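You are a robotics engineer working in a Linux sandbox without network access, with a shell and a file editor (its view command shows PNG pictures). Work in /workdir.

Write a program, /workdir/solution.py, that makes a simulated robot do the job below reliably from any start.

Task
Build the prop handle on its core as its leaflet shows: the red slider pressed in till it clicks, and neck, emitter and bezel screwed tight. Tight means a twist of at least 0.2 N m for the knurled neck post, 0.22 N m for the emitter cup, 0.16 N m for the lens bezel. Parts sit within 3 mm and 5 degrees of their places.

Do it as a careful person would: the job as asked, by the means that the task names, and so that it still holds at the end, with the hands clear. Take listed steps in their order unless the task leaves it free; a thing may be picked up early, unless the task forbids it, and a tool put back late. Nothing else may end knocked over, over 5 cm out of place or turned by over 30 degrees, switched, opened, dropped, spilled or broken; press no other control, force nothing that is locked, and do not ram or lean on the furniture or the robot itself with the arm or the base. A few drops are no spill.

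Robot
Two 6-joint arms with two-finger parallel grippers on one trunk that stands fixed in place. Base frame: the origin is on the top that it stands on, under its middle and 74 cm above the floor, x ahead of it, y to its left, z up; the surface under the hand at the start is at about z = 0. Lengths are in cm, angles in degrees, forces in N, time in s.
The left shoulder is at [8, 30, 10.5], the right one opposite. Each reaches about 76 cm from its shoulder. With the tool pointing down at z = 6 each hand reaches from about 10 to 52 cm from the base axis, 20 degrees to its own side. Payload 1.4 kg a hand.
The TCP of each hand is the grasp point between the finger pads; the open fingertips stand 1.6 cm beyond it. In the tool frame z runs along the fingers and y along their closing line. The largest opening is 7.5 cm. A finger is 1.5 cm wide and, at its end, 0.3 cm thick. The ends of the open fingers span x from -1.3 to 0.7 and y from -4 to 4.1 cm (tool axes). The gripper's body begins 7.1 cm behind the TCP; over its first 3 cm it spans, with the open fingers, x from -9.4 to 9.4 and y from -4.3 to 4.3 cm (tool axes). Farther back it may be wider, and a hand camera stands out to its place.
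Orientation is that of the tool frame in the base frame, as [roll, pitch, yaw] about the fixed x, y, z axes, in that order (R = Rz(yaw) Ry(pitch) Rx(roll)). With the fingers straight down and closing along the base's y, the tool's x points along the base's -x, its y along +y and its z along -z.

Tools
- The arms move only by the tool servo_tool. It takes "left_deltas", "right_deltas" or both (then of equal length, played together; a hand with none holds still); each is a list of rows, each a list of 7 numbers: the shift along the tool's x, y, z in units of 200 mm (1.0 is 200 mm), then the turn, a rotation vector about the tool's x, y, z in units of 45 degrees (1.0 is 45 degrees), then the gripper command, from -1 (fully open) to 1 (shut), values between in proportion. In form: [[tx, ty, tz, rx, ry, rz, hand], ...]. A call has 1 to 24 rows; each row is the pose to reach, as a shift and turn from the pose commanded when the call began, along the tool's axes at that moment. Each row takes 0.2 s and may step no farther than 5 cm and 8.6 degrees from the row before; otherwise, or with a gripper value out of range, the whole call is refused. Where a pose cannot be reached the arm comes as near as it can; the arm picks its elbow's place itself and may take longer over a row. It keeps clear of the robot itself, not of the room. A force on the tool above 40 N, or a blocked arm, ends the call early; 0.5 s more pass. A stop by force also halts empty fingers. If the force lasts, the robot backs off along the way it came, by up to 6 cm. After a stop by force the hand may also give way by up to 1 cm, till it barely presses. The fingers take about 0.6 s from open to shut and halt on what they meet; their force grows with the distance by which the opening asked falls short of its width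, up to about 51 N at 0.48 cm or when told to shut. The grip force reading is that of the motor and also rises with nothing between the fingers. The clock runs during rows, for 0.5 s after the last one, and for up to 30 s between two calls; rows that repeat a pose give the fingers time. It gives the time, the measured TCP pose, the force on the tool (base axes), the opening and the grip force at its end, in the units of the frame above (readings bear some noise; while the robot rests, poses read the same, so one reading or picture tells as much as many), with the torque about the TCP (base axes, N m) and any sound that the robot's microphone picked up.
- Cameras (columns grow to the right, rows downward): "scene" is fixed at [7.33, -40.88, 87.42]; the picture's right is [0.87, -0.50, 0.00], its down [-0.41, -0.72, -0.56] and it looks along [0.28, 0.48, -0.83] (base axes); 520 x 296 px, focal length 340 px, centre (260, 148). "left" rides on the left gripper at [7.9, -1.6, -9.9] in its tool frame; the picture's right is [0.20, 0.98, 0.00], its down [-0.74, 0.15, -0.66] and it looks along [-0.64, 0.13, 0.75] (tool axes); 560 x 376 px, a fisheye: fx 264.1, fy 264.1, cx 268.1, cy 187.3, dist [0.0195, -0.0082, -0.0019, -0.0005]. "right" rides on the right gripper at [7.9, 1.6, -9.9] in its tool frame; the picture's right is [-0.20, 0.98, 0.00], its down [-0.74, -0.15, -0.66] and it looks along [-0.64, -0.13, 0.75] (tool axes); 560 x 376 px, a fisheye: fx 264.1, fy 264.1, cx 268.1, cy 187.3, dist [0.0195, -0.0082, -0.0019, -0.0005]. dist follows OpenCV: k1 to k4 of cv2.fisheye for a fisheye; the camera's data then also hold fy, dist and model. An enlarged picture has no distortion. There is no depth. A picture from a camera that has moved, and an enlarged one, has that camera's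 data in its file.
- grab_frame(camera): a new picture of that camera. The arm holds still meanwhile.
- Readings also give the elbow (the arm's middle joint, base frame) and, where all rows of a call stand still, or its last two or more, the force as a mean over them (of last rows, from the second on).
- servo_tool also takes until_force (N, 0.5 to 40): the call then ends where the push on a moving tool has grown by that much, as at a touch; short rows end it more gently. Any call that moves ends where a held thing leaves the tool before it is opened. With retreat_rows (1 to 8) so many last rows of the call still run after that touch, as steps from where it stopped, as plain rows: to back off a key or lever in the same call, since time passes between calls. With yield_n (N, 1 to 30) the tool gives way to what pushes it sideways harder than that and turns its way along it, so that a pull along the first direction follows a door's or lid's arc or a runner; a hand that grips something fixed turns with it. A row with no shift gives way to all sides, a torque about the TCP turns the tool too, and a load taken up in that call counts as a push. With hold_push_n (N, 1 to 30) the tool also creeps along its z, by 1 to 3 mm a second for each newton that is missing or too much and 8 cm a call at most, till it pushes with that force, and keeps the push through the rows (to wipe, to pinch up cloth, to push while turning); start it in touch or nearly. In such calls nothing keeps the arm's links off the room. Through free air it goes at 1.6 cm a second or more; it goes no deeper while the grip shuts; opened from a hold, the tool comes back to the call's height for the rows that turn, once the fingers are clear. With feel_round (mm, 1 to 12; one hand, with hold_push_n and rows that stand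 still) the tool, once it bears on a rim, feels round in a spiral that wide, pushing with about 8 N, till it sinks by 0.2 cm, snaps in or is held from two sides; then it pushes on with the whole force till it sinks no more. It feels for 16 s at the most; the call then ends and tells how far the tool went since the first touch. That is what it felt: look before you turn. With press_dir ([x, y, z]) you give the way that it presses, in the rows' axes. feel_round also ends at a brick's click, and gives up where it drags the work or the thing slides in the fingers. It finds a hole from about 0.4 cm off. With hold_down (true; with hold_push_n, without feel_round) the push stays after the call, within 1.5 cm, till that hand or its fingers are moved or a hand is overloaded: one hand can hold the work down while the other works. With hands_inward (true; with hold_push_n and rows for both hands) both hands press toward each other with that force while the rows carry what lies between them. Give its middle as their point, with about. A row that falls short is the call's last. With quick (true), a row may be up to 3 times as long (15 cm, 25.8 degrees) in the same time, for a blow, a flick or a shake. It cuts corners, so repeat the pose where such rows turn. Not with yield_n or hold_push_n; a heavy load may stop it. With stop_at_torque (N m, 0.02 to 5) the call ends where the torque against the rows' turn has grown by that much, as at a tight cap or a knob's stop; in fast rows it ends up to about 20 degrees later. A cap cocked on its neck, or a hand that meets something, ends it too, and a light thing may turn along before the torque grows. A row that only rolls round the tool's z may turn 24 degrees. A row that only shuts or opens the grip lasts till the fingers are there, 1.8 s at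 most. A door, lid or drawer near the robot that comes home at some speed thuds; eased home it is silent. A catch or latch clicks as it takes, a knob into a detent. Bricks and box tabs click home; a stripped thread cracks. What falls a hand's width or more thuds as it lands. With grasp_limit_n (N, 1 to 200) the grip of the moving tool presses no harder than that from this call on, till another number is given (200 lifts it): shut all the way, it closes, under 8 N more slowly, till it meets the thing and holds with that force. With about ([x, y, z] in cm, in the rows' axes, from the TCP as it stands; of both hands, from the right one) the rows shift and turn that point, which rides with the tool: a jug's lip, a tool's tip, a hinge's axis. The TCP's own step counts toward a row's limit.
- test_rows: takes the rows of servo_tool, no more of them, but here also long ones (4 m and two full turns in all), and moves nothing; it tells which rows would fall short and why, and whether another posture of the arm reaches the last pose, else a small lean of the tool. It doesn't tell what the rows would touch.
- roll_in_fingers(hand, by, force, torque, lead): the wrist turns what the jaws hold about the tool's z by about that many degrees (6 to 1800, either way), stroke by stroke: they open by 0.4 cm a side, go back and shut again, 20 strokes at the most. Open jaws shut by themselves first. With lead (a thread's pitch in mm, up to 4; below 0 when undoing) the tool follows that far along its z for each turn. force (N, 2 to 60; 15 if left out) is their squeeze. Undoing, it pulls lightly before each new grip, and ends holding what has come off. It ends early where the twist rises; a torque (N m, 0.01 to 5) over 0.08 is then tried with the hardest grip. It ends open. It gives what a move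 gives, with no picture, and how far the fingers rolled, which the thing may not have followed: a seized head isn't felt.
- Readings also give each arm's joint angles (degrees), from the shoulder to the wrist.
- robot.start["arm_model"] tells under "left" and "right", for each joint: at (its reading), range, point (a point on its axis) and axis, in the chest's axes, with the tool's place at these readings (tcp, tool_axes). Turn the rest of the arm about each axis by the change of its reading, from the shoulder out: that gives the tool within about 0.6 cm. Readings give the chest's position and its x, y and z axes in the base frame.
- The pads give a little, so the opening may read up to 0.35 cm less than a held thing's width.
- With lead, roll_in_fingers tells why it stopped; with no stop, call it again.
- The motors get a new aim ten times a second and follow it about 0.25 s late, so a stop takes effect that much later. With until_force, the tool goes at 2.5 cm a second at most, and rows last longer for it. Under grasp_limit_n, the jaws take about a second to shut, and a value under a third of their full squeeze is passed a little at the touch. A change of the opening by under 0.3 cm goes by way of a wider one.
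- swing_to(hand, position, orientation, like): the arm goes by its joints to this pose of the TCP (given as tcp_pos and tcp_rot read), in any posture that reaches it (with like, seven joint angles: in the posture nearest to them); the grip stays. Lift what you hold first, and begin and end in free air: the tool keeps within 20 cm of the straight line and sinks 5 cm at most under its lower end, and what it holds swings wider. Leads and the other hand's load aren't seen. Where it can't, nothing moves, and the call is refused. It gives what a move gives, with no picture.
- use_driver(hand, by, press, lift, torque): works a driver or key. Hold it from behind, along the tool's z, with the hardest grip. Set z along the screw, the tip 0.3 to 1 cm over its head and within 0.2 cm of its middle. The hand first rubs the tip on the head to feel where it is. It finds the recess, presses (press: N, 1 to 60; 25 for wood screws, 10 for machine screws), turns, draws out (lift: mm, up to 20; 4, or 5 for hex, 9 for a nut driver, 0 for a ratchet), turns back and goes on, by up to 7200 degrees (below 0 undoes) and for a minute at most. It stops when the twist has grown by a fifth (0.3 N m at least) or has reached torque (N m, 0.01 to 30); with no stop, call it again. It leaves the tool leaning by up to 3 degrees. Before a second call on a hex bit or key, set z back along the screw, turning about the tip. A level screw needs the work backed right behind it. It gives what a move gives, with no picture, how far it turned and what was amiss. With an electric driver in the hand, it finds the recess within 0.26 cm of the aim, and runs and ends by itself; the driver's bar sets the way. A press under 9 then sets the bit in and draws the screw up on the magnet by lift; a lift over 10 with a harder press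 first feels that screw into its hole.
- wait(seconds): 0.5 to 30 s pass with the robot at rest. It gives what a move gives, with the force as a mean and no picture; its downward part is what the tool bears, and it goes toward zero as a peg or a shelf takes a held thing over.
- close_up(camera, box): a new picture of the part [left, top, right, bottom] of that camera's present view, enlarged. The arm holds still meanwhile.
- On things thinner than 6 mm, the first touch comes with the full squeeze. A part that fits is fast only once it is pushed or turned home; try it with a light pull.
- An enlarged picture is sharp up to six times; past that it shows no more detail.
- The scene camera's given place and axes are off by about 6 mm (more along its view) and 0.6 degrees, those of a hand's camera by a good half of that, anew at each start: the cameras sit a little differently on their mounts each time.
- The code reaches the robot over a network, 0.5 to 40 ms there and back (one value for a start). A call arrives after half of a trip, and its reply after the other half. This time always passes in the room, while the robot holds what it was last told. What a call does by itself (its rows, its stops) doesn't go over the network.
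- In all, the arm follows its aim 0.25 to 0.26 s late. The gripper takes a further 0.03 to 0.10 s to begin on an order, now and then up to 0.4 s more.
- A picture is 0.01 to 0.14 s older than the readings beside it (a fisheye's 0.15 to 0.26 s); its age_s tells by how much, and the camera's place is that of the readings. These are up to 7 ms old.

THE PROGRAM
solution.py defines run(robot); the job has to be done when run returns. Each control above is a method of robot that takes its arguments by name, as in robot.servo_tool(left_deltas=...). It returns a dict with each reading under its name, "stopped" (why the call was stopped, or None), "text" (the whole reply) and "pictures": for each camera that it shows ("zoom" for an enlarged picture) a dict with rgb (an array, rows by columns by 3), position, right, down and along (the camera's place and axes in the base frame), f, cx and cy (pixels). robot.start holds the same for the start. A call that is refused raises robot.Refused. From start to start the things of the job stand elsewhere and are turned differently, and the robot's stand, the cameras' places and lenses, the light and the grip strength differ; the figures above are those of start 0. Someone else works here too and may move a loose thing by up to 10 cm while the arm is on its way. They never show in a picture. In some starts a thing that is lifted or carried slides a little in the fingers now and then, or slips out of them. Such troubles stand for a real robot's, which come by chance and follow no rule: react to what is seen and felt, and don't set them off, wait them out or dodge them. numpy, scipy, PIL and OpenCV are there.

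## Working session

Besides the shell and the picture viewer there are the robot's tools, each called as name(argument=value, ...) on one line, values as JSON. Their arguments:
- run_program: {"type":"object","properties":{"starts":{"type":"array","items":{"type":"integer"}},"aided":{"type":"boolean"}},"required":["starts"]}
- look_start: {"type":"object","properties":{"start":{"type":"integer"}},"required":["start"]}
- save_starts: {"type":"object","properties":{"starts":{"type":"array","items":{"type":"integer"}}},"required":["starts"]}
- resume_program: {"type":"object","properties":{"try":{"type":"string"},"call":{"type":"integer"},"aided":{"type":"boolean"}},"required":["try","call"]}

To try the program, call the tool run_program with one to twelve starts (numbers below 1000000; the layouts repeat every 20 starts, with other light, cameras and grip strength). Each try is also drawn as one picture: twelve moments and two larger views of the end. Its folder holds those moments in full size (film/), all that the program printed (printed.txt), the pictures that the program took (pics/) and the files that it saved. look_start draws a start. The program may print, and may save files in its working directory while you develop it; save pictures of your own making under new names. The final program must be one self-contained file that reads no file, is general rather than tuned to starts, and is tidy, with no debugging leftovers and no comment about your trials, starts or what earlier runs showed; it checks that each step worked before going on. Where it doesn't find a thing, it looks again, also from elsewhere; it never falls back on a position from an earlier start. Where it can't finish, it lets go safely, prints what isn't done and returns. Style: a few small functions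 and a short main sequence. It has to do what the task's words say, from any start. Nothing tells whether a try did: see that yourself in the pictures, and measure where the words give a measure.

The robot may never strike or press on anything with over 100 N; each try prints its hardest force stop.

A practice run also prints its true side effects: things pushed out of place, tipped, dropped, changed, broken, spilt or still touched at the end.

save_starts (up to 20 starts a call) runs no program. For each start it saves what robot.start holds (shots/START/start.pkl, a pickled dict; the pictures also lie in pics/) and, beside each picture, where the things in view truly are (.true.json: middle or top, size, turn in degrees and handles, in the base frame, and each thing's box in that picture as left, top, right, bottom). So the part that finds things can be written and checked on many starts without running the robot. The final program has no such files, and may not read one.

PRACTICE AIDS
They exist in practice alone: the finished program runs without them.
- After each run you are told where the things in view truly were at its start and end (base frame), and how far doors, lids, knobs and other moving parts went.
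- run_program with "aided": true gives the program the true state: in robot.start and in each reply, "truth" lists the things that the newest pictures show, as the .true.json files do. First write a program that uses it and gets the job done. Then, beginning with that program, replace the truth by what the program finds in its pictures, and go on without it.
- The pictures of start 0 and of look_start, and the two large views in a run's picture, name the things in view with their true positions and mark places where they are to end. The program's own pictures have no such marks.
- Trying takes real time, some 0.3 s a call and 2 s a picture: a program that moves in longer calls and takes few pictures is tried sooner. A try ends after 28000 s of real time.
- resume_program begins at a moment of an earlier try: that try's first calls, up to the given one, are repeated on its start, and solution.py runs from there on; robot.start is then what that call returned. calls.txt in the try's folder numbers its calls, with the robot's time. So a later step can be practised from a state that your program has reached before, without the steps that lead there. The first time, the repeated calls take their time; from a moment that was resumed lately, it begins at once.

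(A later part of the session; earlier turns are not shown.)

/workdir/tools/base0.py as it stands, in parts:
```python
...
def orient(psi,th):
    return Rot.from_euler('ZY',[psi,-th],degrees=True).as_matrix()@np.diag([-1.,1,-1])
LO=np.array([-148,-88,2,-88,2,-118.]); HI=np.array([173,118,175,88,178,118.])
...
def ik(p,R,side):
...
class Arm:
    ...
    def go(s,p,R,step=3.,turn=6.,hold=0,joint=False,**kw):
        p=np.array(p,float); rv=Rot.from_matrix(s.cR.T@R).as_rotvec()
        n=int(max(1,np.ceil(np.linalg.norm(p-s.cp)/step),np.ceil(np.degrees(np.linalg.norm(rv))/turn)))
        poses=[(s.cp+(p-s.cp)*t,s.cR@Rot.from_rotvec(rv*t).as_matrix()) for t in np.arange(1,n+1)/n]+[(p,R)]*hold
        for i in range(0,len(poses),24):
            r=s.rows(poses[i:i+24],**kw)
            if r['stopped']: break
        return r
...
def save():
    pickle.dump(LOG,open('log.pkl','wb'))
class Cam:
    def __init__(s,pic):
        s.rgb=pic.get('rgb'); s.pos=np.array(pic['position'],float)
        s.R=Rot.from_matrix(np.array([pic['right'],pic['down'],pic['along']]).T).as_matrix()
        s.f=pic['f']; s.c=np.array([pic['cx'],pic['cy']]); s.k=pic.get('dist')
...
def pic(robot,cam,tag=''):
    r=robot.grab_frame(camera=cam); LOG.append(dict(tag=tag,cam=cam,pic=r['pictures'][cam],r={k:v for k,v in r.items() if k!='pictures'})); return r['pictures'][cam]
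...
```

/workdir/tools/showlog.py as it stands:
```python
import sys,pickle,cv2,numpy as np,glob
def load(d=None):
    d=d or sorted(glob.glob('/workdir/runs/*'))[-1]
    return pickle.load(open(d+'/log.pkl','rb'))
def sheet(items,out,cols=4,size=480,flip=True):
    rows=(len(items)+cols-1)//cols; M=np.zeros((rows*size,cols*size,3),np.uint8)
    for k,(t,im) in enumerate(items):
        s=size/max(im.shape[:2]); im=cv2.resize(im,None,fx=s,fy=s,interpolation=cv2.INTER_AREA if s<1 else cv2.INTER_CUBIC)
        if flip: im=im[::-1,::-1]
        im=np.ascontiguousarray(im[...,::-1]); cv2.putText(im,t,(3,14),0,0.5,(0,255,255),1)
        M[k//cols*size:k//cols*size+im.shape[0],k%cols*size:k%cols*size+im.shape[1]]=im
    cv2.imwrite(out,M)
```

View /workdir/v/a.png

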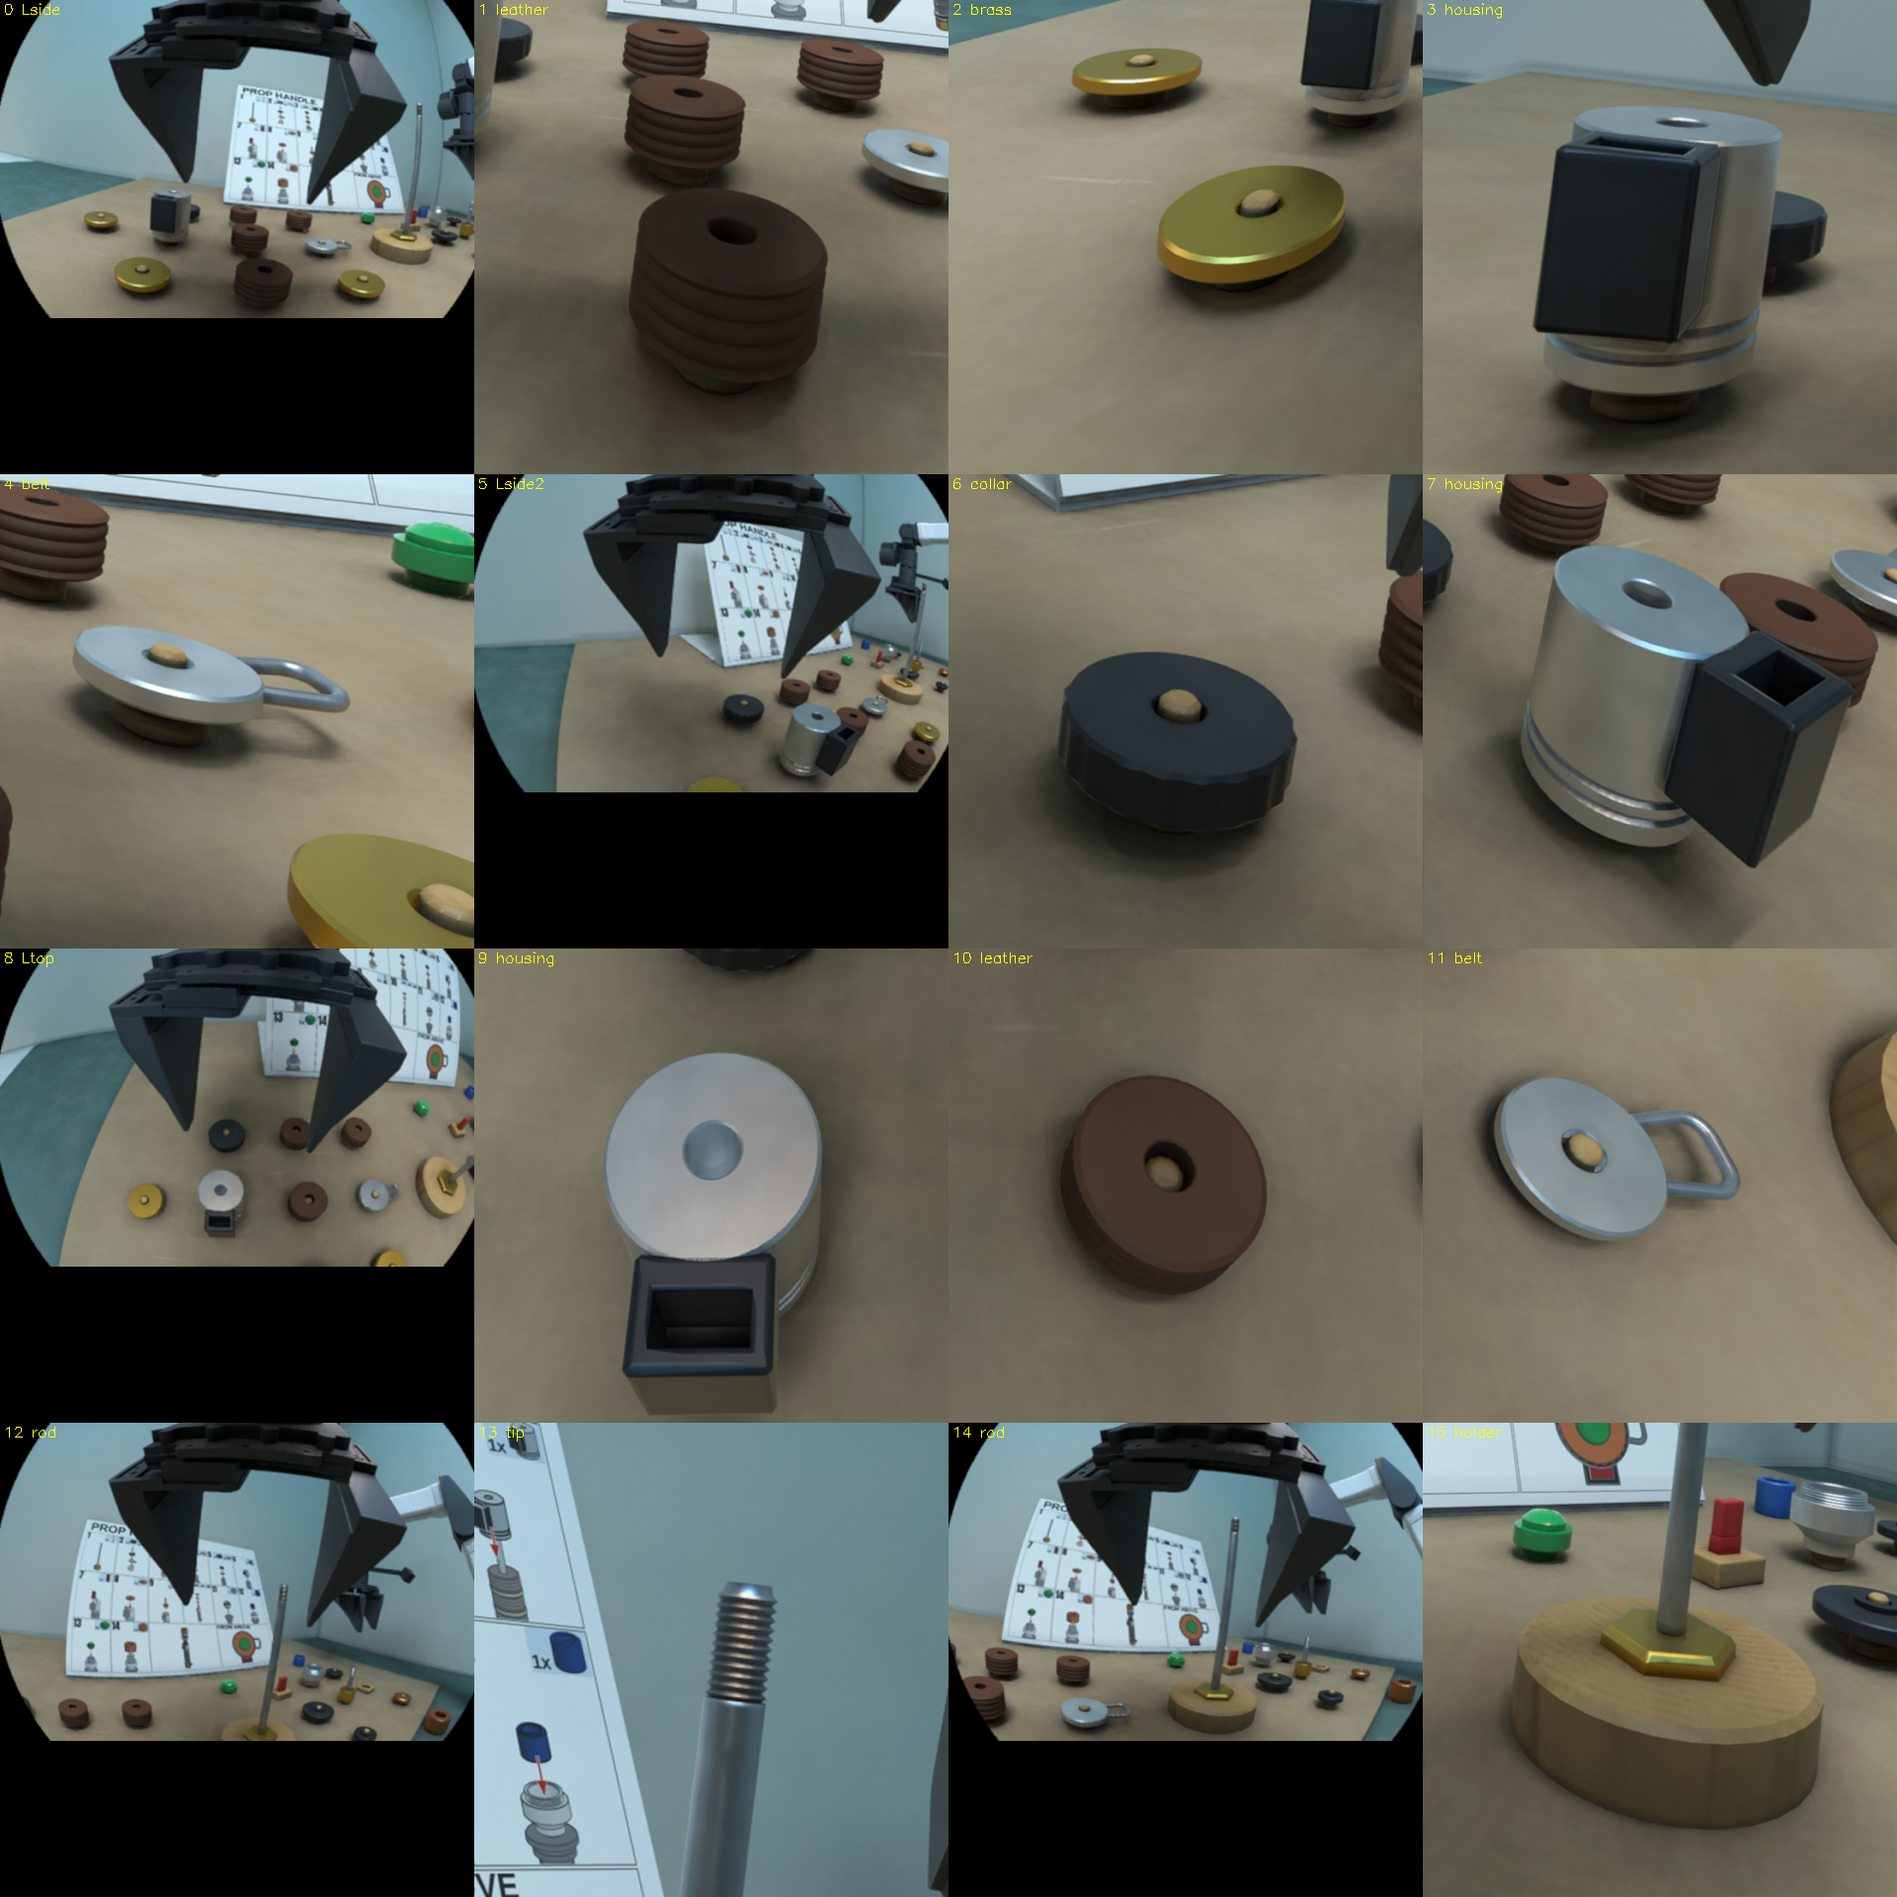

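View /workdir/v/b.png

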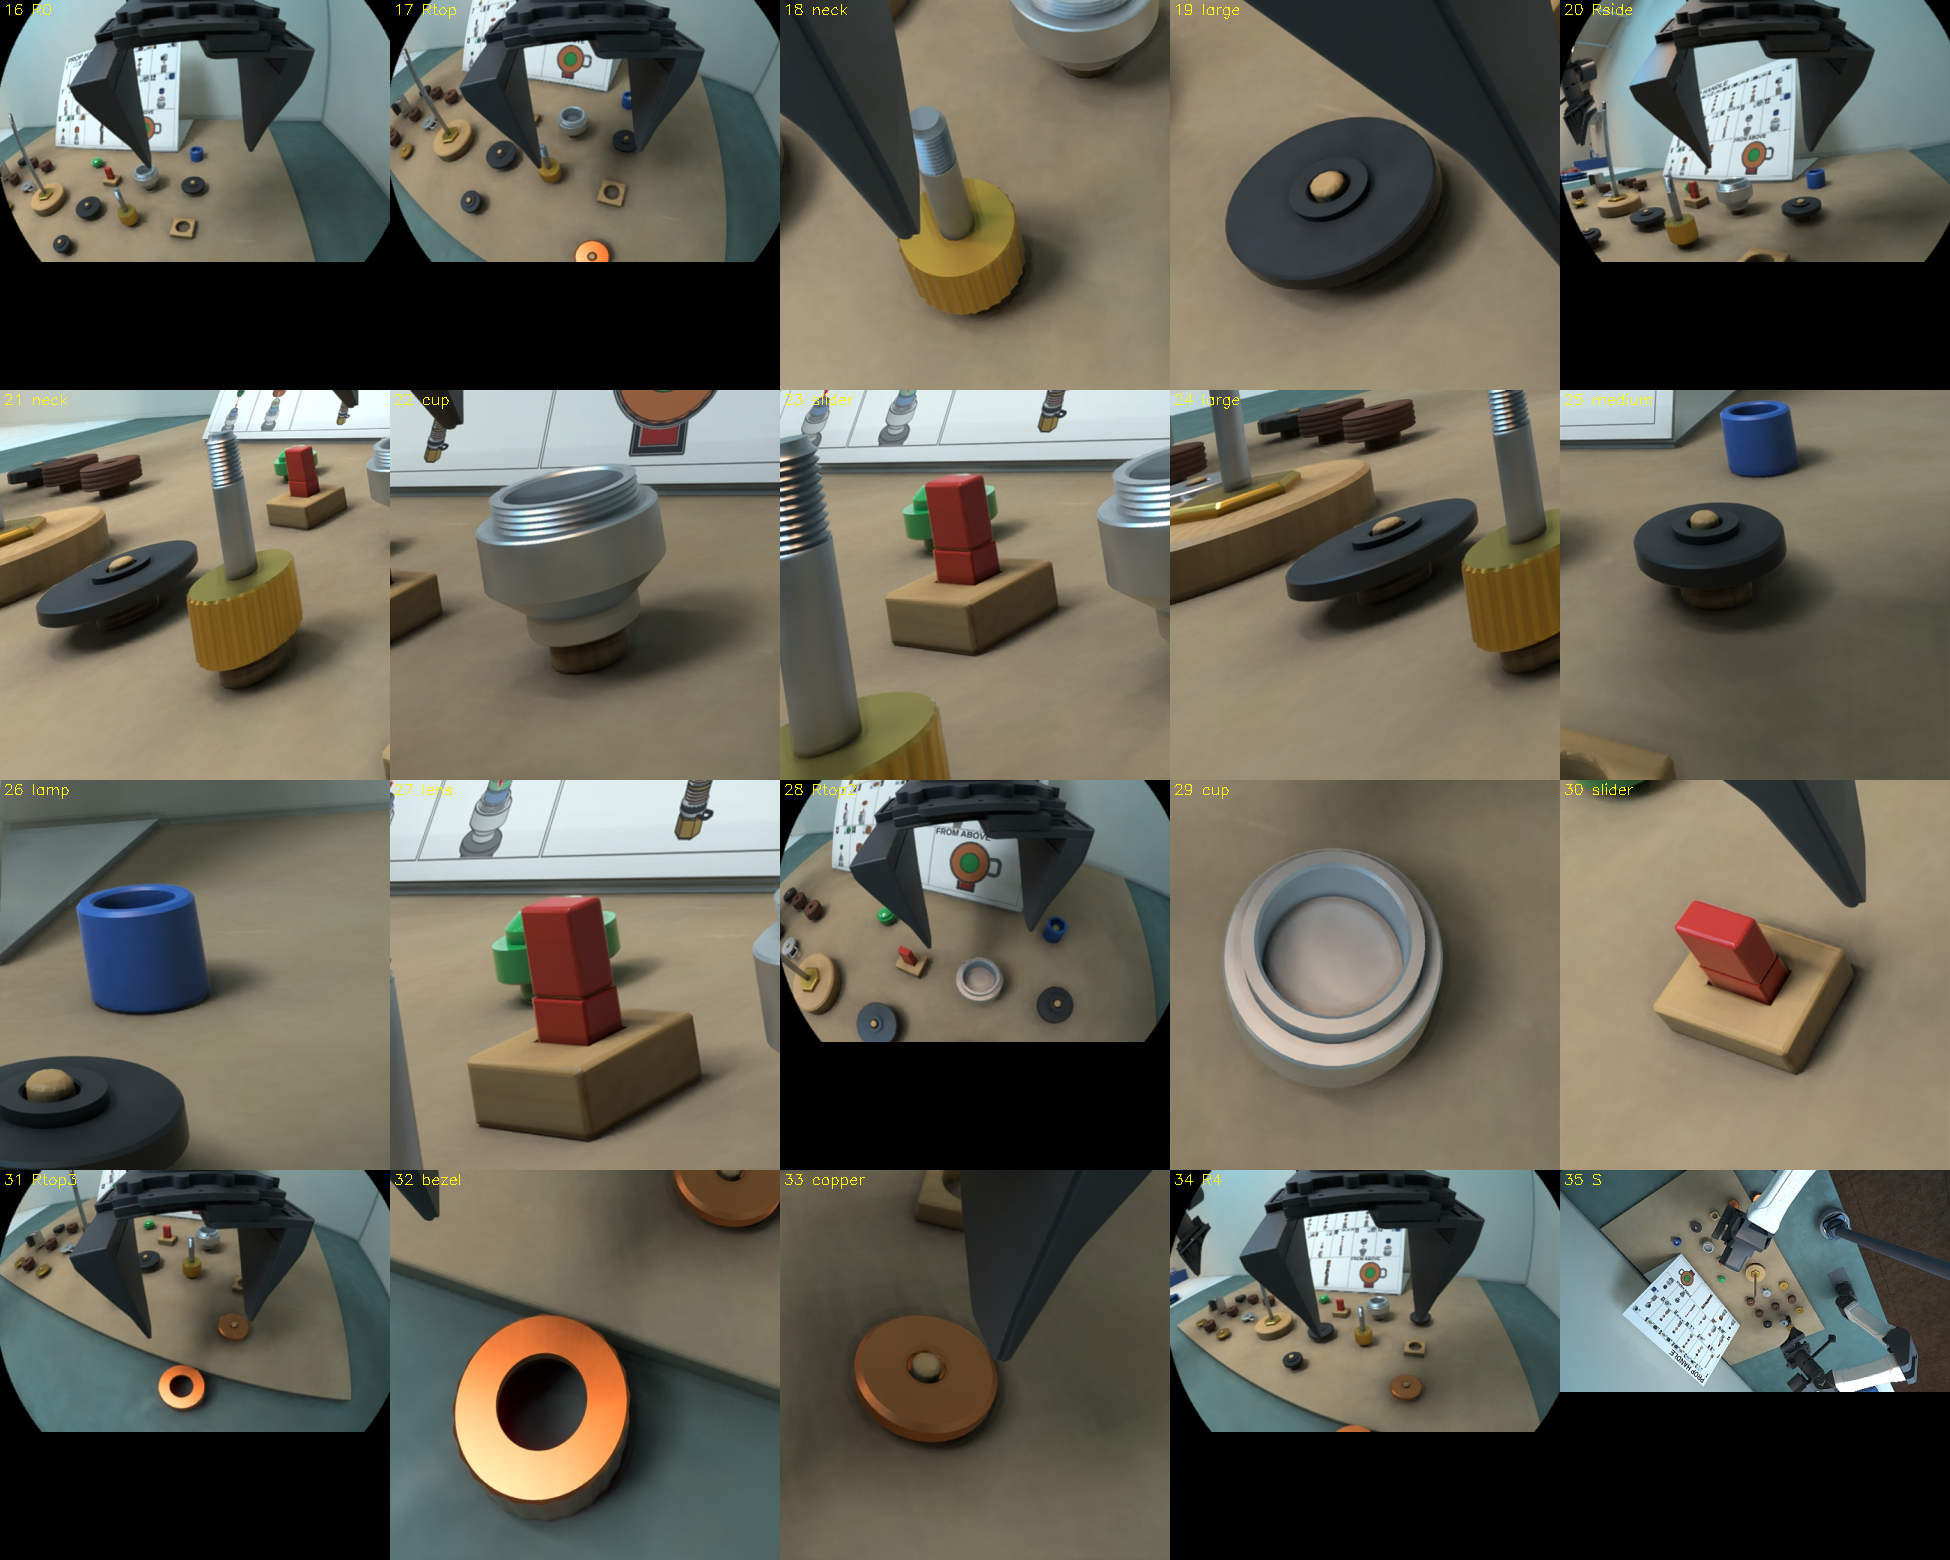

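```bash
cd /workdir; cat > tools/vis0.py <<'EOF'
import numpy as np, cv2, copy
from scipy.spatial.transform import Rotation as Rot
from scipy.ndimage import map_coordinates
def unit(v): return v/(np.linalg.norm(v,axis=-1,keepdims=True)+1e-12)
def rotv(v): return Rot.from_rotvec(v).as_matrix()
class View:
    def __init__(s,pic):
        s.rgb=pic['rgb']; s.pos=np.array(pic['position'],float)
        s.R=Rot.from_matrix(np.array([pic['right'],pic['down'],pic['along']]).T).as_matrix()
        s.f=pic['f']; s.c=np.array([pic['cx'],pic['cy']])-0.5; s.k=pic.get('dist')
        s.size=np.array(s.rgb.shape[1::-1])
        im=np.sqrt(s.rgb.astype(np.float32)/255+0.02)
        im=cv2.GaussianBlur(im,(0,0),0.8 if s.k is not None else 1.2)
        s.gx=cv2.Sobel(im,cv2.CV_32F,1,0)/8; s.gy=cv2.Sobel(im,cv2.CV_32F,0,1)/8
        xx,yy,xy=(s.gx**2).sum(2),(s.gy**2).sum(2),(s.gx*s.gy).sum(2)
        s.field=np.dstack([xx-yy,2*xy])/(xx+yy+0.012**2)[...,None]
    def project(s,P):
        v=(np.asarray(P,float)-s.pos)@s.R
        if s.k is None: return v[...,:2]/np.maximum(v[...,2:],1e-3)*s.f+s.c
        r=np.linalg.norm(v[...,:2],axis=-1,keepdims=True)+1e-12; t=np.arctan2(r,v[...,2:])
        return v[...,:2]/r*t*(1+s.k[0]*t**2+s.k[1]*t**4+s.k[2]*t**6+s.k[3]*t**8)*s.f+s.c
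    def ray(s,u):
        d=(np.asarray(u,float)-s.c)/s.f
        if s.k is None: return unit(np.concatenate([d,np.ones_like(d[...,:1])],-1))@s.R.T
        r=np.linalg.norm(d,axis=-1,keepdims=True)+1e-12; t=r
        for _ in range(6): t=r/(1+s.k[0]*t**2+s.k[1]*t**4+s.k[2]*t**6+s.k[3]*t**8)
        return np.concatenate([d/r*np.sin(t),np.cos(t)],-1)@s.R.T
    def moved(s,x):
        v=copy.copy(s); v.pos=s.pos+x[:3]; v.R=rotv(x[3:6])@s.R; return v
    def inside(s,u,m=4):
        ok=((u>m)&(u<s.size-m)).all(-1)
        return ok&(np.linalg.norm(u-s.c,axis=-1)<285) if s.k is not None else ok
class Solid:
    def __init__(s,profile):
        s.p=np.array(profile,float); d=unit(np.diff(s.p,axis=0)); s.n=np.c_[d[:,1],-d[:,0]]
        s.r=s.p[:,0].max(); s.z0=s.p[:,1].min(); s.z1=s.p[:,1].max()
        m=np.zeros((int((s.z1-s.z0)*50)+12,int(s.r*50)+8),np.uint8)
        cv2.fillPoly(m,[np.round((s.p-[0,s.z0-.1])*50).astype(np.int32)],1)
        s.mask=cv2.erode(m,np.ones((3,3)))
    def hides(s,P,eye):
        d=unit(eye-P); a=(d[:,:2]**2).sum(1)+1e-9; b=(P[:,:2]*d[:,:2]).sum(1); disc=b*b-a*((P[:,:2]**2).sum(1)-s.r**2)
        root=np.sqrt(np.maximum(disc,0)); tz=np.sort((np.array([s.z0,s.z1])-P[:,2:])/(d[:,2:]+1e-9),axis=1)
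        t0=np.maximum(np.maximum((-b-root)/a,tz[:,0]),.05); t1=np.minimum((-b+root)/a,tz[:,1])
        out=np.zeros(len(P),bool); i=np.flatnonzero(t1>t0)
        Q=P[i,None]+d[i,None]*np.linspace(t0[i],t1[i],24).T[...,None]
        rr=np.clip(np.round(np.hypot(Q[...,0],Q[...,1])*50).astype(int),0,s.mask.shape[1]-1); zz=np.clip(np.round((Q[...,2]-s.z0+.1)*50).astype(int),0,s.mask.shape[0]-1)
        out[i]=s.mask[zz,rr].any(1); return out
    def edges(s,eye,step):
        P,T=[],[]; L=np.linalg.norm(np.diff(s.p,axis=0),axis=1)
        for i in range(1,len(s.p)-1):
            r,z=s.p[i]
            if r<.05: continue
            a=np.linspace(0,2*np.pi,max(8,int(2*np.pi*r/step)),endpoint=False); e=np.c_[np.cos(a),np.sin(a)]
            Q=np.c_[r*e,np.full(len(a),z)]; v=eye-Q; v=np.c_[(v[:,:2]*e).sum(1),v[:,2]]
            f0,f1=v@s.n[i-1]>0,v@s.n[i]>0
            keep=(f0!=f1)|(f0&f1&(min(L[i-1],L[i])>.19)&(s.n[i-1]@s.n[i]<.8))
            P.append(Q[keep]); T.append(np.c_[-e[:,1],e[:,0],0*a][keep])
        for i in np.flatnonzero((s.n[:,0]>.1)&(L>.19)):
            (r,z),(nr,nz)=s.p[i],s.n[i]; c=(nr*r+nz*(z-eye[2]))/(nr*np.hypot(*eye[:2])+1e-9)
            if abs(c)>=1: continue
            n=max(1,int(L[i]/step)); rz=s.p[i]+(s.p[i+1]-s.p[i])*((np.arange(n)+.5)/n)[:,None]
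            for a in np.arctan2(eye[1],eye[0])+np.arccos(c)*np.array([-1,1]):
                P.append(np.c_[rz[:,0]*np.cos(a),rz[:,0]*np.sin(a),rz[:,1]]); T.append(np.tile([-nz*np.cos(a),-nz*np.sin(a),nr],(n,1)))
        return np.concatenate(P),np.concatenate(T)
def ring(r,h,c=.06,hole=.45): return Solid([(hole,0),(r-c,0),(r,c),(r,h-c),(r-c,h),(hole,h),(hole,0)])
def fin(r): return Solid([(.45,0),(.85,0),(.85,.2),(r-.05,.2),(r,.25),(r,.75),(r-.05,.8),(.85,.8),(.85,1),(.45,1),(.45,0)])
SH=dict(belt=ring(1.65,.5),collar=ring(1.9,1),leather=ring(1.65,1.6,.1),brass=ring(1.7,.5,.08),housing=ring(1.65,4.2),copper=ring(1.65,.7,.15),
  small=fin(1.5),medium=fin(1.9),large=fin(2.3),
  neck=Solid([(0,0),(1.35,0),(1.35,1.7),(.4,1.7),(.4,5.7),(.3,5.8),(0,5.8)]),
  cup=Solid([(0,0),(1.3,0),(1.3,.7),(2.1,1.3),(2.1,2.5),(1.7,2.5),(1.7,3.2),(1.42,3.2),(1.42,1.8),(0,1.8)]),
  holder=Solid([(0,1.2),(4,1.2),(4,3.4),(3.8,3.6),(0,3.6)]),
  rod=Solid([(0,4),(.4,4),(.4,18.9),(.3,19),(0,19)]))
KIT=[('belt',0,11),('collar',7.8,26),('leather',-7.8,18.5),('leather',7.8,11),('leather',0,18.5),('leather',7.8,18.5),('brass',0,33.5),('brass',-7.8,26),('brass',-7.8,11),('housing',0,26),
 ('copper',-7.8,-26.6),('small',-7.8,-11),('medium',7.8,-26.6),('large',0,-11),('neck',0,-18.8),('cup',7.8,-18.8)]
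def scene(core,extra=False):
    S=[(SH[n],np.array([core[0]+x,core[1]+y,2.]),np.eye(3)) for n,x,y in KIT]
    if extra: S+=[(SH[n],np.array([*core,0.]),np.eye(3)) for n in ('holder','rod')]
    return S
def outline(view,things,px=3,blockers=()):
    P,T,I=[],[],[]
    for i,(sh,p,R) in enumerate(things):
        q,t=sh.edges(R.T@(view.pos-p),px*np.linalg.norm(view.pos-p)/view.f); P.append(q@R.T+p); T.append(t@R.T); I.append(np.full(len(q),i))
    P,T,I=map(np.concatenate,(P,T,I)); ok=view.inside(view.project(P))&((P-view.pos)@view.R[:,2]>0); P,T,I=P[ok],T[ok],I[ok]
    for sh,p,R in list(things)+list(blockers):
        ok=~sh.hides((P-p)@R,R.T@(view.pos-p)); P,T,I=P[ok],T[ok],I[ok]
    return P,T,I
def normals(view,P,T):
    u=view.project(P); t=unit(view.project(P+.01*T)-u); return u,np.stack([-t[...,1],t[...,0]],-1)
def sample(img,u):
    s=u.shape[:-1]; u=u.reshape(-1,s[-1],2).astype(np.float32)
    return cv2.remap(img,u[...,0],u[...,1],cv2.INTER_LINEAR).reshape(*s,-1)
def match(field,u,n):
    f=sample(field,u); return (f[...,0]*(n[...,0]**2-n[...,1]**2)+f[...,1]*2*n[...,0]*n[...,1])
def peaks(view,u,n,reach):
    d=np.arange(-reach,reach+.01,.5); q=u[:,None]+n[:,None]*d[:,None]
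    gx,gy=sample(view.gx,q),sample(view.gy,q)
    g=np.linalg.norm(gx*n[:,None,:1]+gy*n[:,None,1:],axis=-1); gt=np.linalg.norm(gx*n[:,None,1:]-gy*n[:,None,:1],axis=-1)
    m=g[:,1:-1]; top=(m>=g[:,:-2])&(m>g[:,2:])&(m>1.5*gt[:,1:-1])
    sc=top*m/(m+.015)*np.exp(-(d[1:-1]/reach)**2); j=sc.argmax(1); i=np.arange(len(u))
    a,b,c=g[i,j],g[i,j+1],g[i,j+2]
    return d[j+1]+.25*(a-c)/np.minimum(a-2*b+c,-1e-9), top[i,j]*b**2/(b**2+.012**2)
def fit_view(view,things,sig=(1,1,1,.1,.1,.1),reaches=(8,6,4,3,2,2)):
    x=np.zeros(6); sig=np.array(sig)
    for reach in reaches:
        v=view.moved(x); P,T,I=outline(v,things); u,n=normals(v,P,T); d,w=peaks(v,u,n,reach)
        J=np.stack([((view.moved(x+1e-4*e).project(P)-u)*n).sum(1)/1e-4 for e in np.eye(6)],1); dx=np.zeros(6)
        for _ in range(5):
            W=w/(1+((d-J@dx)/(reach/4))**2)**2
            H=J.T@(J*W[:,None])+np.diag(1/sig**2); dx=np.linalg.solve(H,J.T@(W*d)-x/sig**2)
        x+=dx
    return x,((np.abs(d-J@dx)<1)*w).mean(),H
def coarse(view,things,span=7):
    best=(-9,None); field=cv2.GaussianBlur(view.field,(0,0),2.0); P,T,I=outline(view,things,6); 
    a=np.radians(np.arange(-span,span+.1,.6))
    for roll in np.radians(np.arange(-span,span+.1,2)):
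        for ax in a:
            X=[np.r_[0,0,0,view.R@[ax,ay,roll]] for ay in a]; un=[normals(view.moved(x),P,T) for x in X]
            sc=match(field,np.array([q[0] for q in un]),np.array([q[1] for q in un])).mean(1)
            if sc.max()>best[0]: best=(sc.max(),X[sc.argmax()])
    return best
def draw(view,things,scale=2,col=(255,0,255)):
    im=cv2.resize(view.rgb,None,fx=scale,fy=scale,interpolation=cv2.INTER_CUBIC)
    for u in view.project(outline(view,things)[0]): cv2.circle(im,tuple(np.round(((u+.5)*scale-.5)*16).astype(int)),12,col,-1,shift=4)
    return im
EOF
cat > /tmp/a.py <<'EOF'
import sys; sys.path.insert(0,'tools')
from showlog import *; from vis0 import *
np.set_printoptions(precision=2,suppress=True,linewidth=200)
L=[e for e in load('runs/007_start0') if 'pic' in e]
S=scene((34.3,4)); it=[]; out={}
for i,e in enumerate(L):
    if 'dist' not in e['pic']: continue
    v0=View(e['pic']); sc,x0=coarse(v0,S); v=v0.moved(x0); x,q,H=fit_view(v,S); v=v.moved(x); x,q,H=fit_view(v,S,reaches=(3,2,2)); v=v.moved(x)
    print(i,e['tag'],'%.2f %.2f'%(sc,q),v.pos-v0.pos,Rot.from_matrix(v.R@v0.R.T).as_rotvec(degrees=True)); out[i]=(v.pos,v.R,v0.pos,v0.R)
    it.append((str(i),draw(v,scene((34.3,4),True))[:430]))
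pickle.dump(out,open('/tmp/poses.pkl','wb'))
cv2.imwrite('v/a.png',np.vstack([np.hstack([it[k][1],it[k+1][1]]) for k in (0,2,4,6)])[::-1,::-1,::-1])
EOF
time python3 /tmp/a.py
```

```text
0 Lside 0.29 0.33 [-0.04  0.61  0.41] [ 4.08 -1.2  -2.36]
5 Lside2 0.29 0.53 [ 0.13 -0.12  0.37] [ 0.48 -1.8  -0.45]
8 Ltop 0.46 0.64 [-0.04  1.   -0.21] [-1.61 -2.57 -2.89]
12 rod 0.24 0.54 [0.38 1.04 0.52] [ 1.86 -0.55 -2.26]
14 rod 0.27 0.31 [0.   0.23 0.14] [ 4.17 -3.06 -2.5 ]
16 R0 0.33 0.58 [-0.25 -0.36 -0.12] [-0.06 -0.43 -1.51]
17 Rtop 0.36 0.64 [ 0.18 -0.17  0.25] [-1.18 -0.96 -0.84]
20 Rside 0.32 0.61 [-0.36 -0.    0.24] [-0.86  0.81 -1.87]
28 Rtop2 0.50 0.69 [0.08 0.08 0.17] [-1.73 -0.8  -0.86]
31 Rtop3 0.27 0.46 [ 0.3  -0.09  0.16] [-1.46 -1.23 -0.79]
34 R4 0.29 0.53 [ 0.2  -0.01  0.13] [-0.99  0.01 -1.53]
real	0m12.402s
user	0m11.784s
sys	0m0.659s
```

View /workdir/v/a.png

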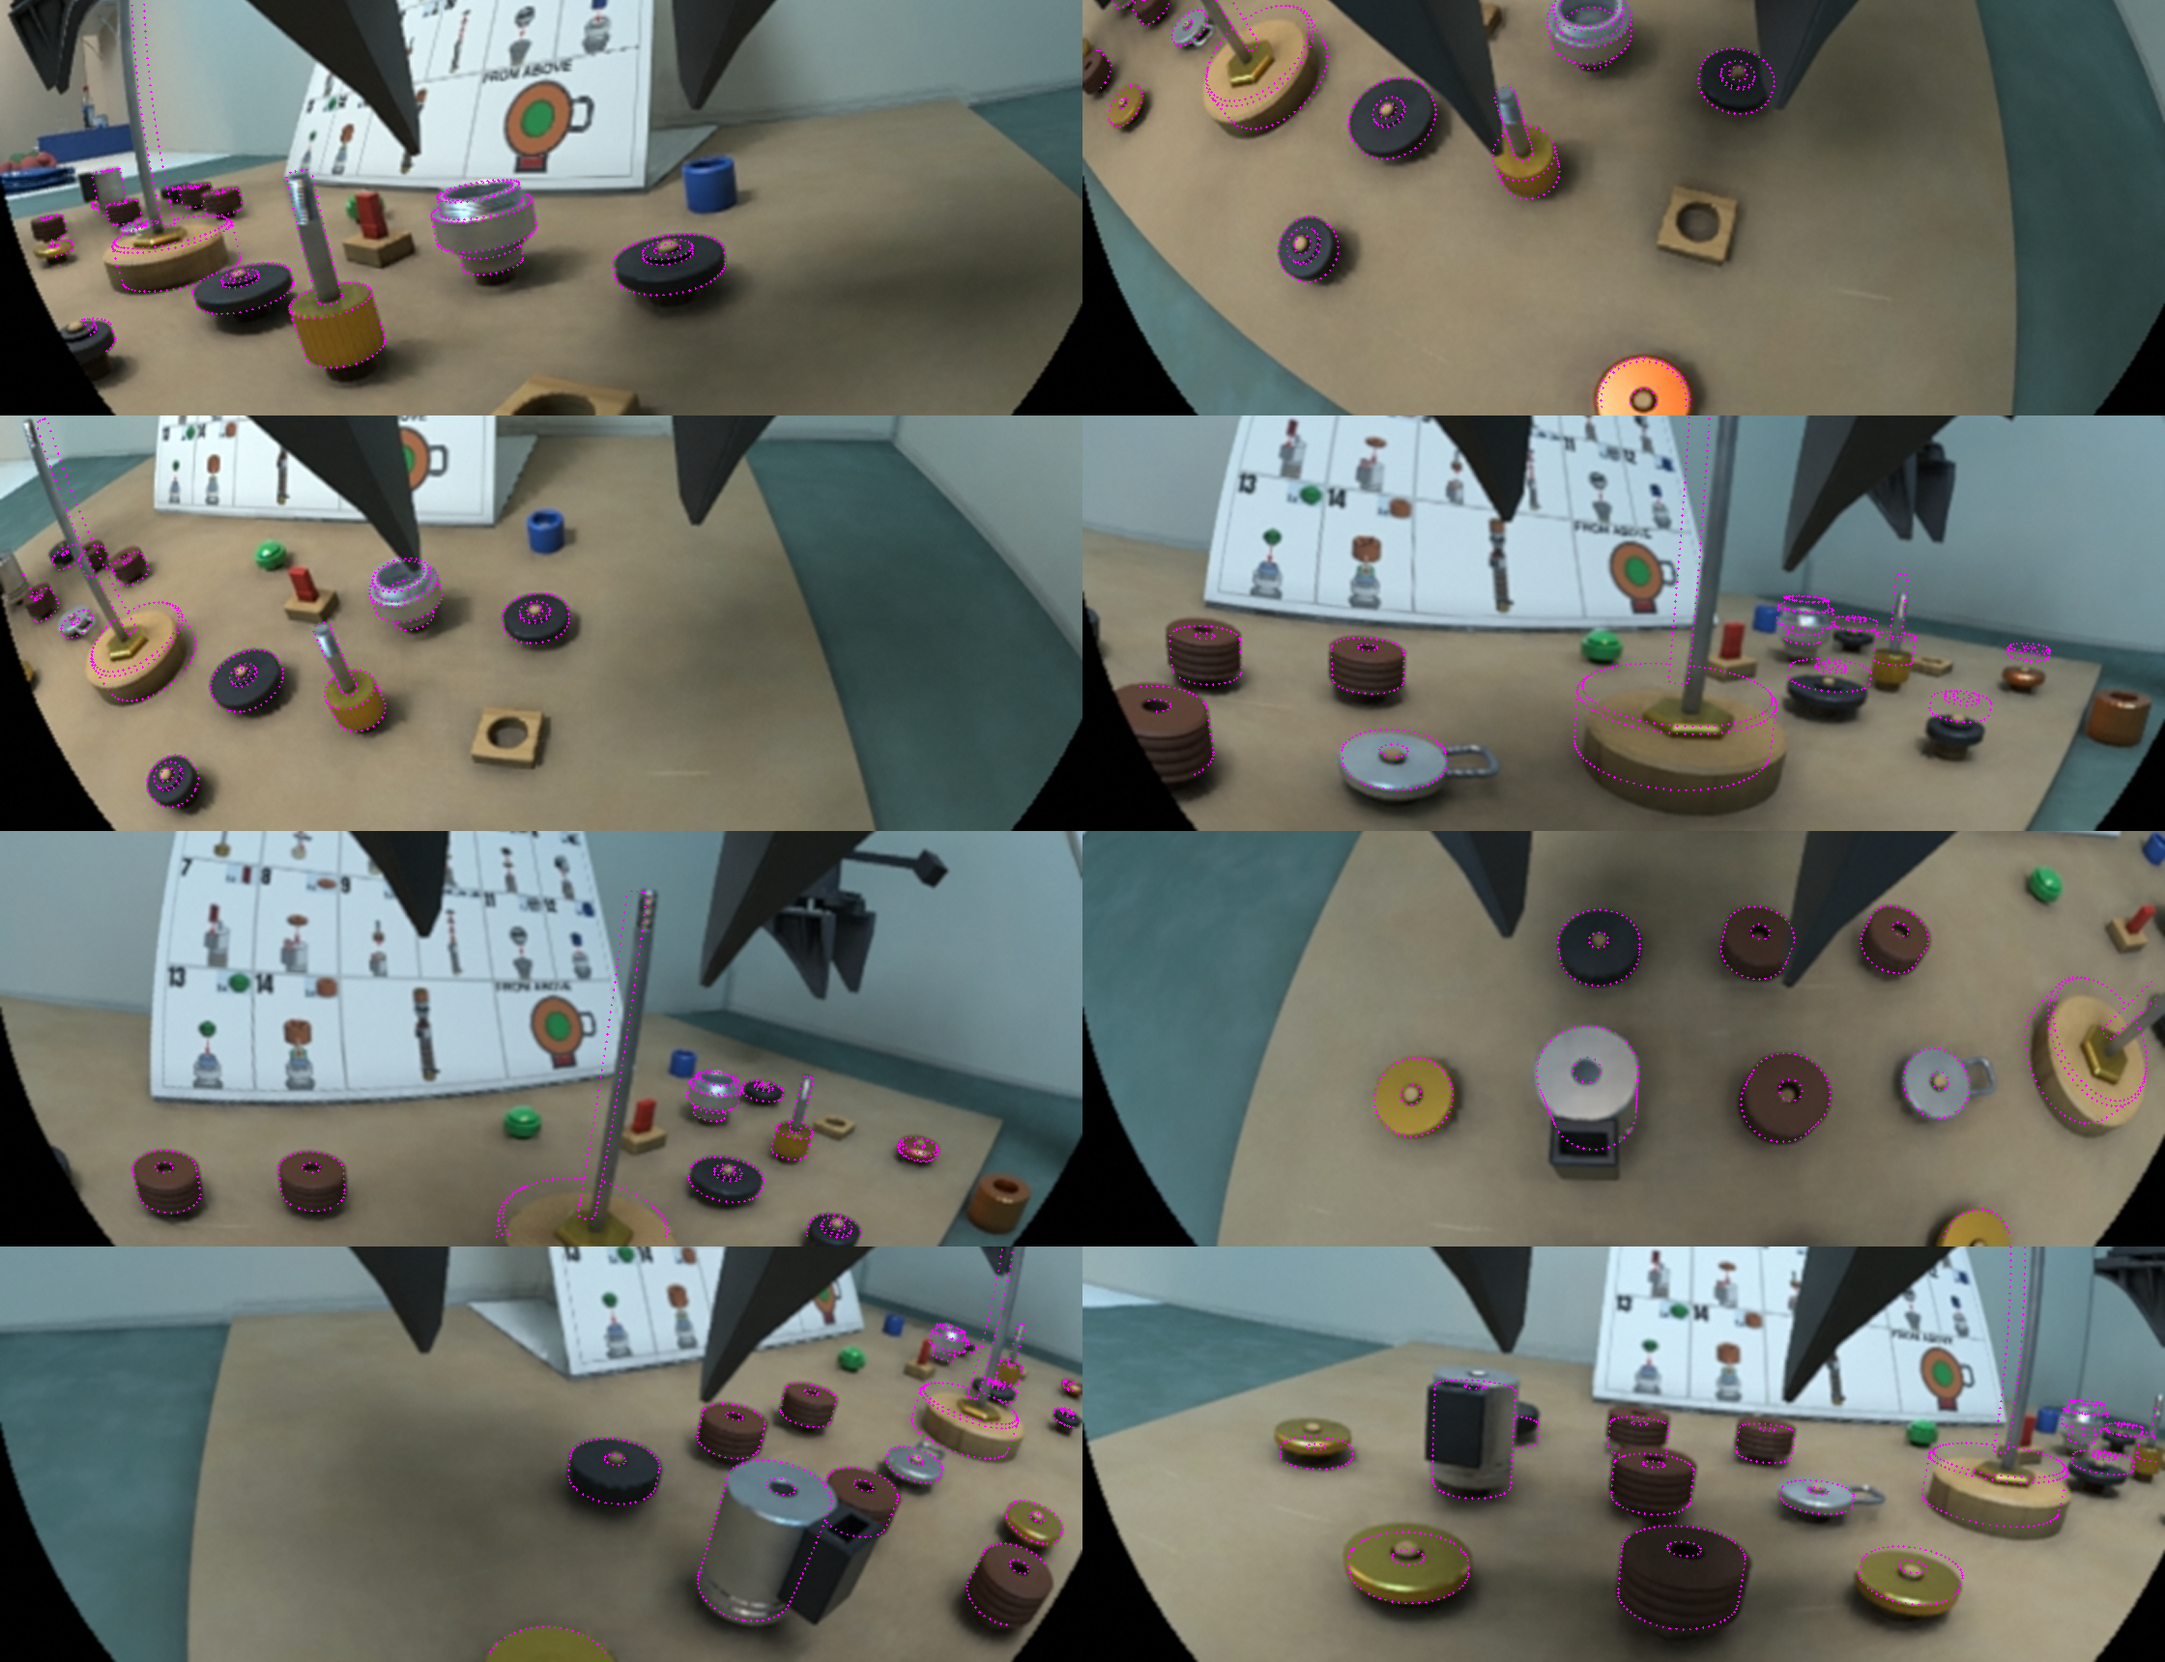

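```bash
cd /workdir; cat >> tools/vis0.py <<'EOF'
def register(v0,S,spread=.8):
    best=(-1,None)
    P,T,I=outline(v0,S,6); field=cv2.GaussianBlur(v0.field,(0,0),2.0)
    rng=np.random.default_rng(0); sig=np.array([spread*.6]*3+[.035]*3); 
    def score(X):
        Rm=rotv(X[:,3:]); Q=np.einsum('kij,kni->knj',Rm,P[None]-v0.pos-X[:,None,:3])+v0.pos
        u,n=normals(v0,Q,np.einsum('kij,ni->knj',Rm,T)); return match(field,u,n).mean(1)
    X=rng.normal(size=(3000,6))*sig; s=score(X)
    for k in range(6):
        top=np.argsort(-s)[:40]; X=np.r_[X[top],np.repeat(X[top],20,0)+rng.normal(size=(800,6))*sig*.3*.75**k]; s=score(X)
    for x0 in X[np.argsort(-s)[:1]]:
        v=v0.moved(x0); x,q,H=fit_view(v,S); v=v.moved(x); x,q,H=fit_view(v,S,reaches=(3,2,2)); v=v.moved(x)
        if q>best[0]: best=(q,v)
    return best
EOF
cat > /tmp/a.py <<'EOF'
import sys; sys.path.insert(0,'tools')
from showlog import *; from vis0 import *
np.set_printoptions(precision=2,suppress=True,linewidth=200)
L=[e for e in load('runs/007_start0') if 'pic' in e]
S=scene((34.3,4)); it=[]; out={}
for i,e in enumerate(L):
    v0=View(e['pic'])
    if e['cam']=='scene': continue
    if 'dist' in e['pic']:
        q,v=register(v0,S); x=np.r_[v.pos-v0.pos,Rot.from_matrix(v.R@v0.R.T).as_rotvec()]
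        print(i,e['tag'],'%.2f'%q,x[:3],np.degrees(x[3:]))
    out[i]=(e['tag'],v0.moved(x))
pickle.dump(out,open('/tmp/views.pkl','wb'))
# rod axis
from scipy.optimize import minimize
def sc(p):
    th=[(SH['rod'],np.array([p[0],p[1],0]),np.eye(3))]; s=0
    for i in (0,5,12,14,16,17,20,34,13,15):
        v=out[i][1]; P,T,I=outline(v,th)
        if len(P): s+=match(v.field,*normals(v,P,T)).mean()
    return -s
g=[(sc([x,y]),x,y) for x in np.arange(33,34.6,.1) for y in np.arange(3.4,4.7,.1)]; print(sorted(g)[:5])
EOF
time python3 /tmp/a.py
```

```text
0 Lside 0.56 [0.48 1.09 0.78] [ 1.96  1.04 -3.14]
5 Lside2 0.54 [ 0.13 -0.12  0.37] [ 0.48 -1.8  -0.45]
8 Ltop 0.65 [-0.04  1.   -0.21] [-1.61 -2.57 -2.89]
12 rod 0.54 [0.62 1.3  0.59] [ 1.64 -0.18 -2.63]
14 rod 0.54 [0.45 0.66 0.79] [ 1.95 -1.13 -2.89]
16 R0 0.58 [-0.25 -0.36 -0.12] [-0.06 -0.44 -1.52]
17 Rtop 0.54 [-0.18 -0.48  0.02] [-0.43 -1.84 -0.87]
20 Rside 0.61 [-0.36 -0.01  0.23] [-0.86  0.81 -1.86]
28 Rtop2 0.69 [0.08 0.08 0.17] [-1.73 -0.8  -0.86]
31 Rtop3 0.40 [ 0.35 -0.35 -0.  ] [-0.51 -1.22 -0.72]
34 R4 0.50 [-0.07 -0.22 -0.2 ] [-0.14 -0.5  -1.67]
[(np.float64(-5.7710761640549), np.float64(33.50000000000001), np.float64(4.1000000000000005)), (np.float64(-5.736671298316892), np.float64(33.400000000000006), np.float64(4.200000000000001)), (np.float64(-5.237055527926419), np.float64(33.400000000000006), np.float64(4.1000000000000005)), (np.float64(-5.140974314303044), np.float64(33.300000000000004), np.float64(4.300000000000001)), (np.float64(-5.094044452103606), np.float64(33.50000000000001), np.float64(4.200000000000001))]
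real	0m29.252s
user	0m18.471s
sys	0m11.064s
```

```bash
cd /workdir; cat >> tools/vis0.py <<'EOF'
def shift_map(view,field,P,T,span):
    u,n=normals(view,P,T); u=np.round(u).astype(int); w=np.c_[n[:,0]**2-n[:,1]**2,2*n[:,0]*n[:,1]].astype(np.float32)
    m=np.zeros((2*span+1,)*2,np.float32)
    for (x,y),(a,b) in zip(u,w): m+=a*field[0][y:y+2*span+1,x:x+2*span+1]+b*field[1][y:y+2*span+1,x:x+2*span+1]
    return m/(len(u)+8)
def register(v0,S,sig=(.6,.6,.6,.04,.04,.04),span=45):
    sig=np.array(sig); rng=np.random.default_rng(0)
    P,T,I=outline(v0,S,3); ids=[i for i in np.unique(I) if (I==i).sum()>12]
    field=[np.pad(cv2.GaussianBlur(v0.field[...,k],(0,0),1.2),span) for k in (0,1)]
    maps=[shift_map(v0,field,P[I==i],T[I==i],span).clip(0)**2 for i in ids]; C=np.array([P[I==i].mean(0) for i in ids]); u0=v0.project(C)
    def score(X,maps):
        Q=np.einsum('kij,kni->knj',rotv(X[:,3:]),C[None]-v0.pos-X[:,None,:3])+v0.pos
        d=np.clip(np.round(v0.project(Q)-u0).astype(int)+span,0,2*span)
        return sum(m[d[:,i,1],d[:,i,0]] for i,m in enumerate(maps))-.01*((X/sig)**2).sum(1)
    X=rng.normal(size=(20000,6))*sig
    for k,tol in enumerate((7,5,3,2,1,1,0,0)):
        s=score(X,[cv2.GaussianBlur(cv2.dilate(m,np.ones((2*tol+1,)*2)),(0,0),.5+tol/2) for m in maps]); top=np.argsort(-s)[:200]; best=X[top[0]]
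        X=np.r_[X[top],np.repeat(X[top],30,0)+rng.normal(size=(6000,6))*sig*.35*.72**k]
    v=v0.moved(best); x,q,H=fit_view(v,S,reaches=(4,3,3,2)); v=v.moved(x); x,q,H=fit_view(v,S,reaches=(2,2)); return q,v.moved(x)
EOF
export OMP_NUM_THREADS=1 OPENBLAS_NUM_THREADS=1; time python3 /tmp/a.py
cat tools/base0.py > solution.py; cat >> solution.py <<'EOF'
def run(robot):
    rng=np.random.default_rng(1)
    for name,s in (('left',1),('right',-1)):
        A=Arm(robot,name)
        A.go([30,28*s,16],orient(-10*s,20))
        n=0
        while n<30:
            p=np.array([rng.uniform(22,38),4+s*rng.uniform(12,32),rng.uniform(12,24)]); psi=-s*rng.uniform(-30,70); th=rng.uniform(-10,45)
            R=orient(psi,th); q=ik(p,R,s)
            if q is None or min((q-LO).min(),(HI-q).min(),q[2]-35)<5: continue
            eye=p+R@[7.9,-1.6*s,-9.9]; w=p-R@[4.4,0,16.6]
            if abs(eye[1]-4)<7 or abs(w[1]-4)<12 or w[1]<-42 or eye[1]<-45: continue
            look=R@[-.64,.13*s,.75]; cnt=0
            for x in (26.5,34.3,42.1):
                for y in (-22.6,-14.8,-7,15,22.5,30):
                    d=np.array([x,y,2.5])-eye; v=d@R@np.array([[-.2*-s,.98,0],[-.74,.15*s,-.66],[-.64,.13*s,.75]]).T
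                    cnt+= v[2]>0 and abs(np.arctan2(v[1],np.hypot(v[0],v[2])))<.6 and abs(np.arctan2(v[0],v[2]))<.85
            if cnt<8: continue
            n+=1; A.go(p,R); pic(robot,name,'cal')
        A.go([30,28*s,16],orient(-10*s,20))
    save()
EOF
```

```text
0 Lside 0.57 [0.48 1.09 0.78] [ 1.96  1.03 -3.14]
5 Lside2 0.54 [ 0.13 -0.12  0.37] [ 0.48 -1.8  -0.44]
8 Ltop 0.64 [-0.05  1.   -0.21] [-1.61 -2.6  -2.89]
12 rod 0.57 [0.26 1.12 0.23] [ 1.76 -1.19 -2.36]
14 rod 0.54 [0.45 0.66 0.79] [ 1.95 -1.14 -2.89]
16 R0 0.58 [-0.27 -0.37 -0.12] [-0.04 -0.44 -1.53]
17 Rtop 0.54 [-0.26 -0.6  -0.08] [-0.08 -2.07 -0.89]
20 Rside 0.61 [-0.36 -0.01  0.23] [-0.86  0.81 -1.87]
28 Rtop2 0.69 [0.08 0.08 0.17] [-1.73 -0.8  -0.86]
31 Rtop3 0.41 [ 0.36 -0.34  0.01] [-0.51 -1.19 -0.73]
34 R4 0.47 [ 0.32 -0.18  0.3 ] [-0.34  0.6  -1.57]
[(np.float64(-6.10964064622625), np.float64(33.50000000000001), np.float64(4.1000000000000005)), (np.float64(-6.075524942285175), np.float64(33.400000000000006), np.float64(4.200000000000001)), (np.float64(-5.793326572806927), np.float64(33.400000000000006), np.float64(4.1000000000000005)), (np.float64(-5.595616111011674), np.float64(33.50000000000001), np.float64(4.0)), (np.float64(-5.52889448515515), np.float64(33.300000000000004), np.float64(4.300000000000001))]
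real	0m8.946s
user	0m5.961s
sys	0m2.787s
```

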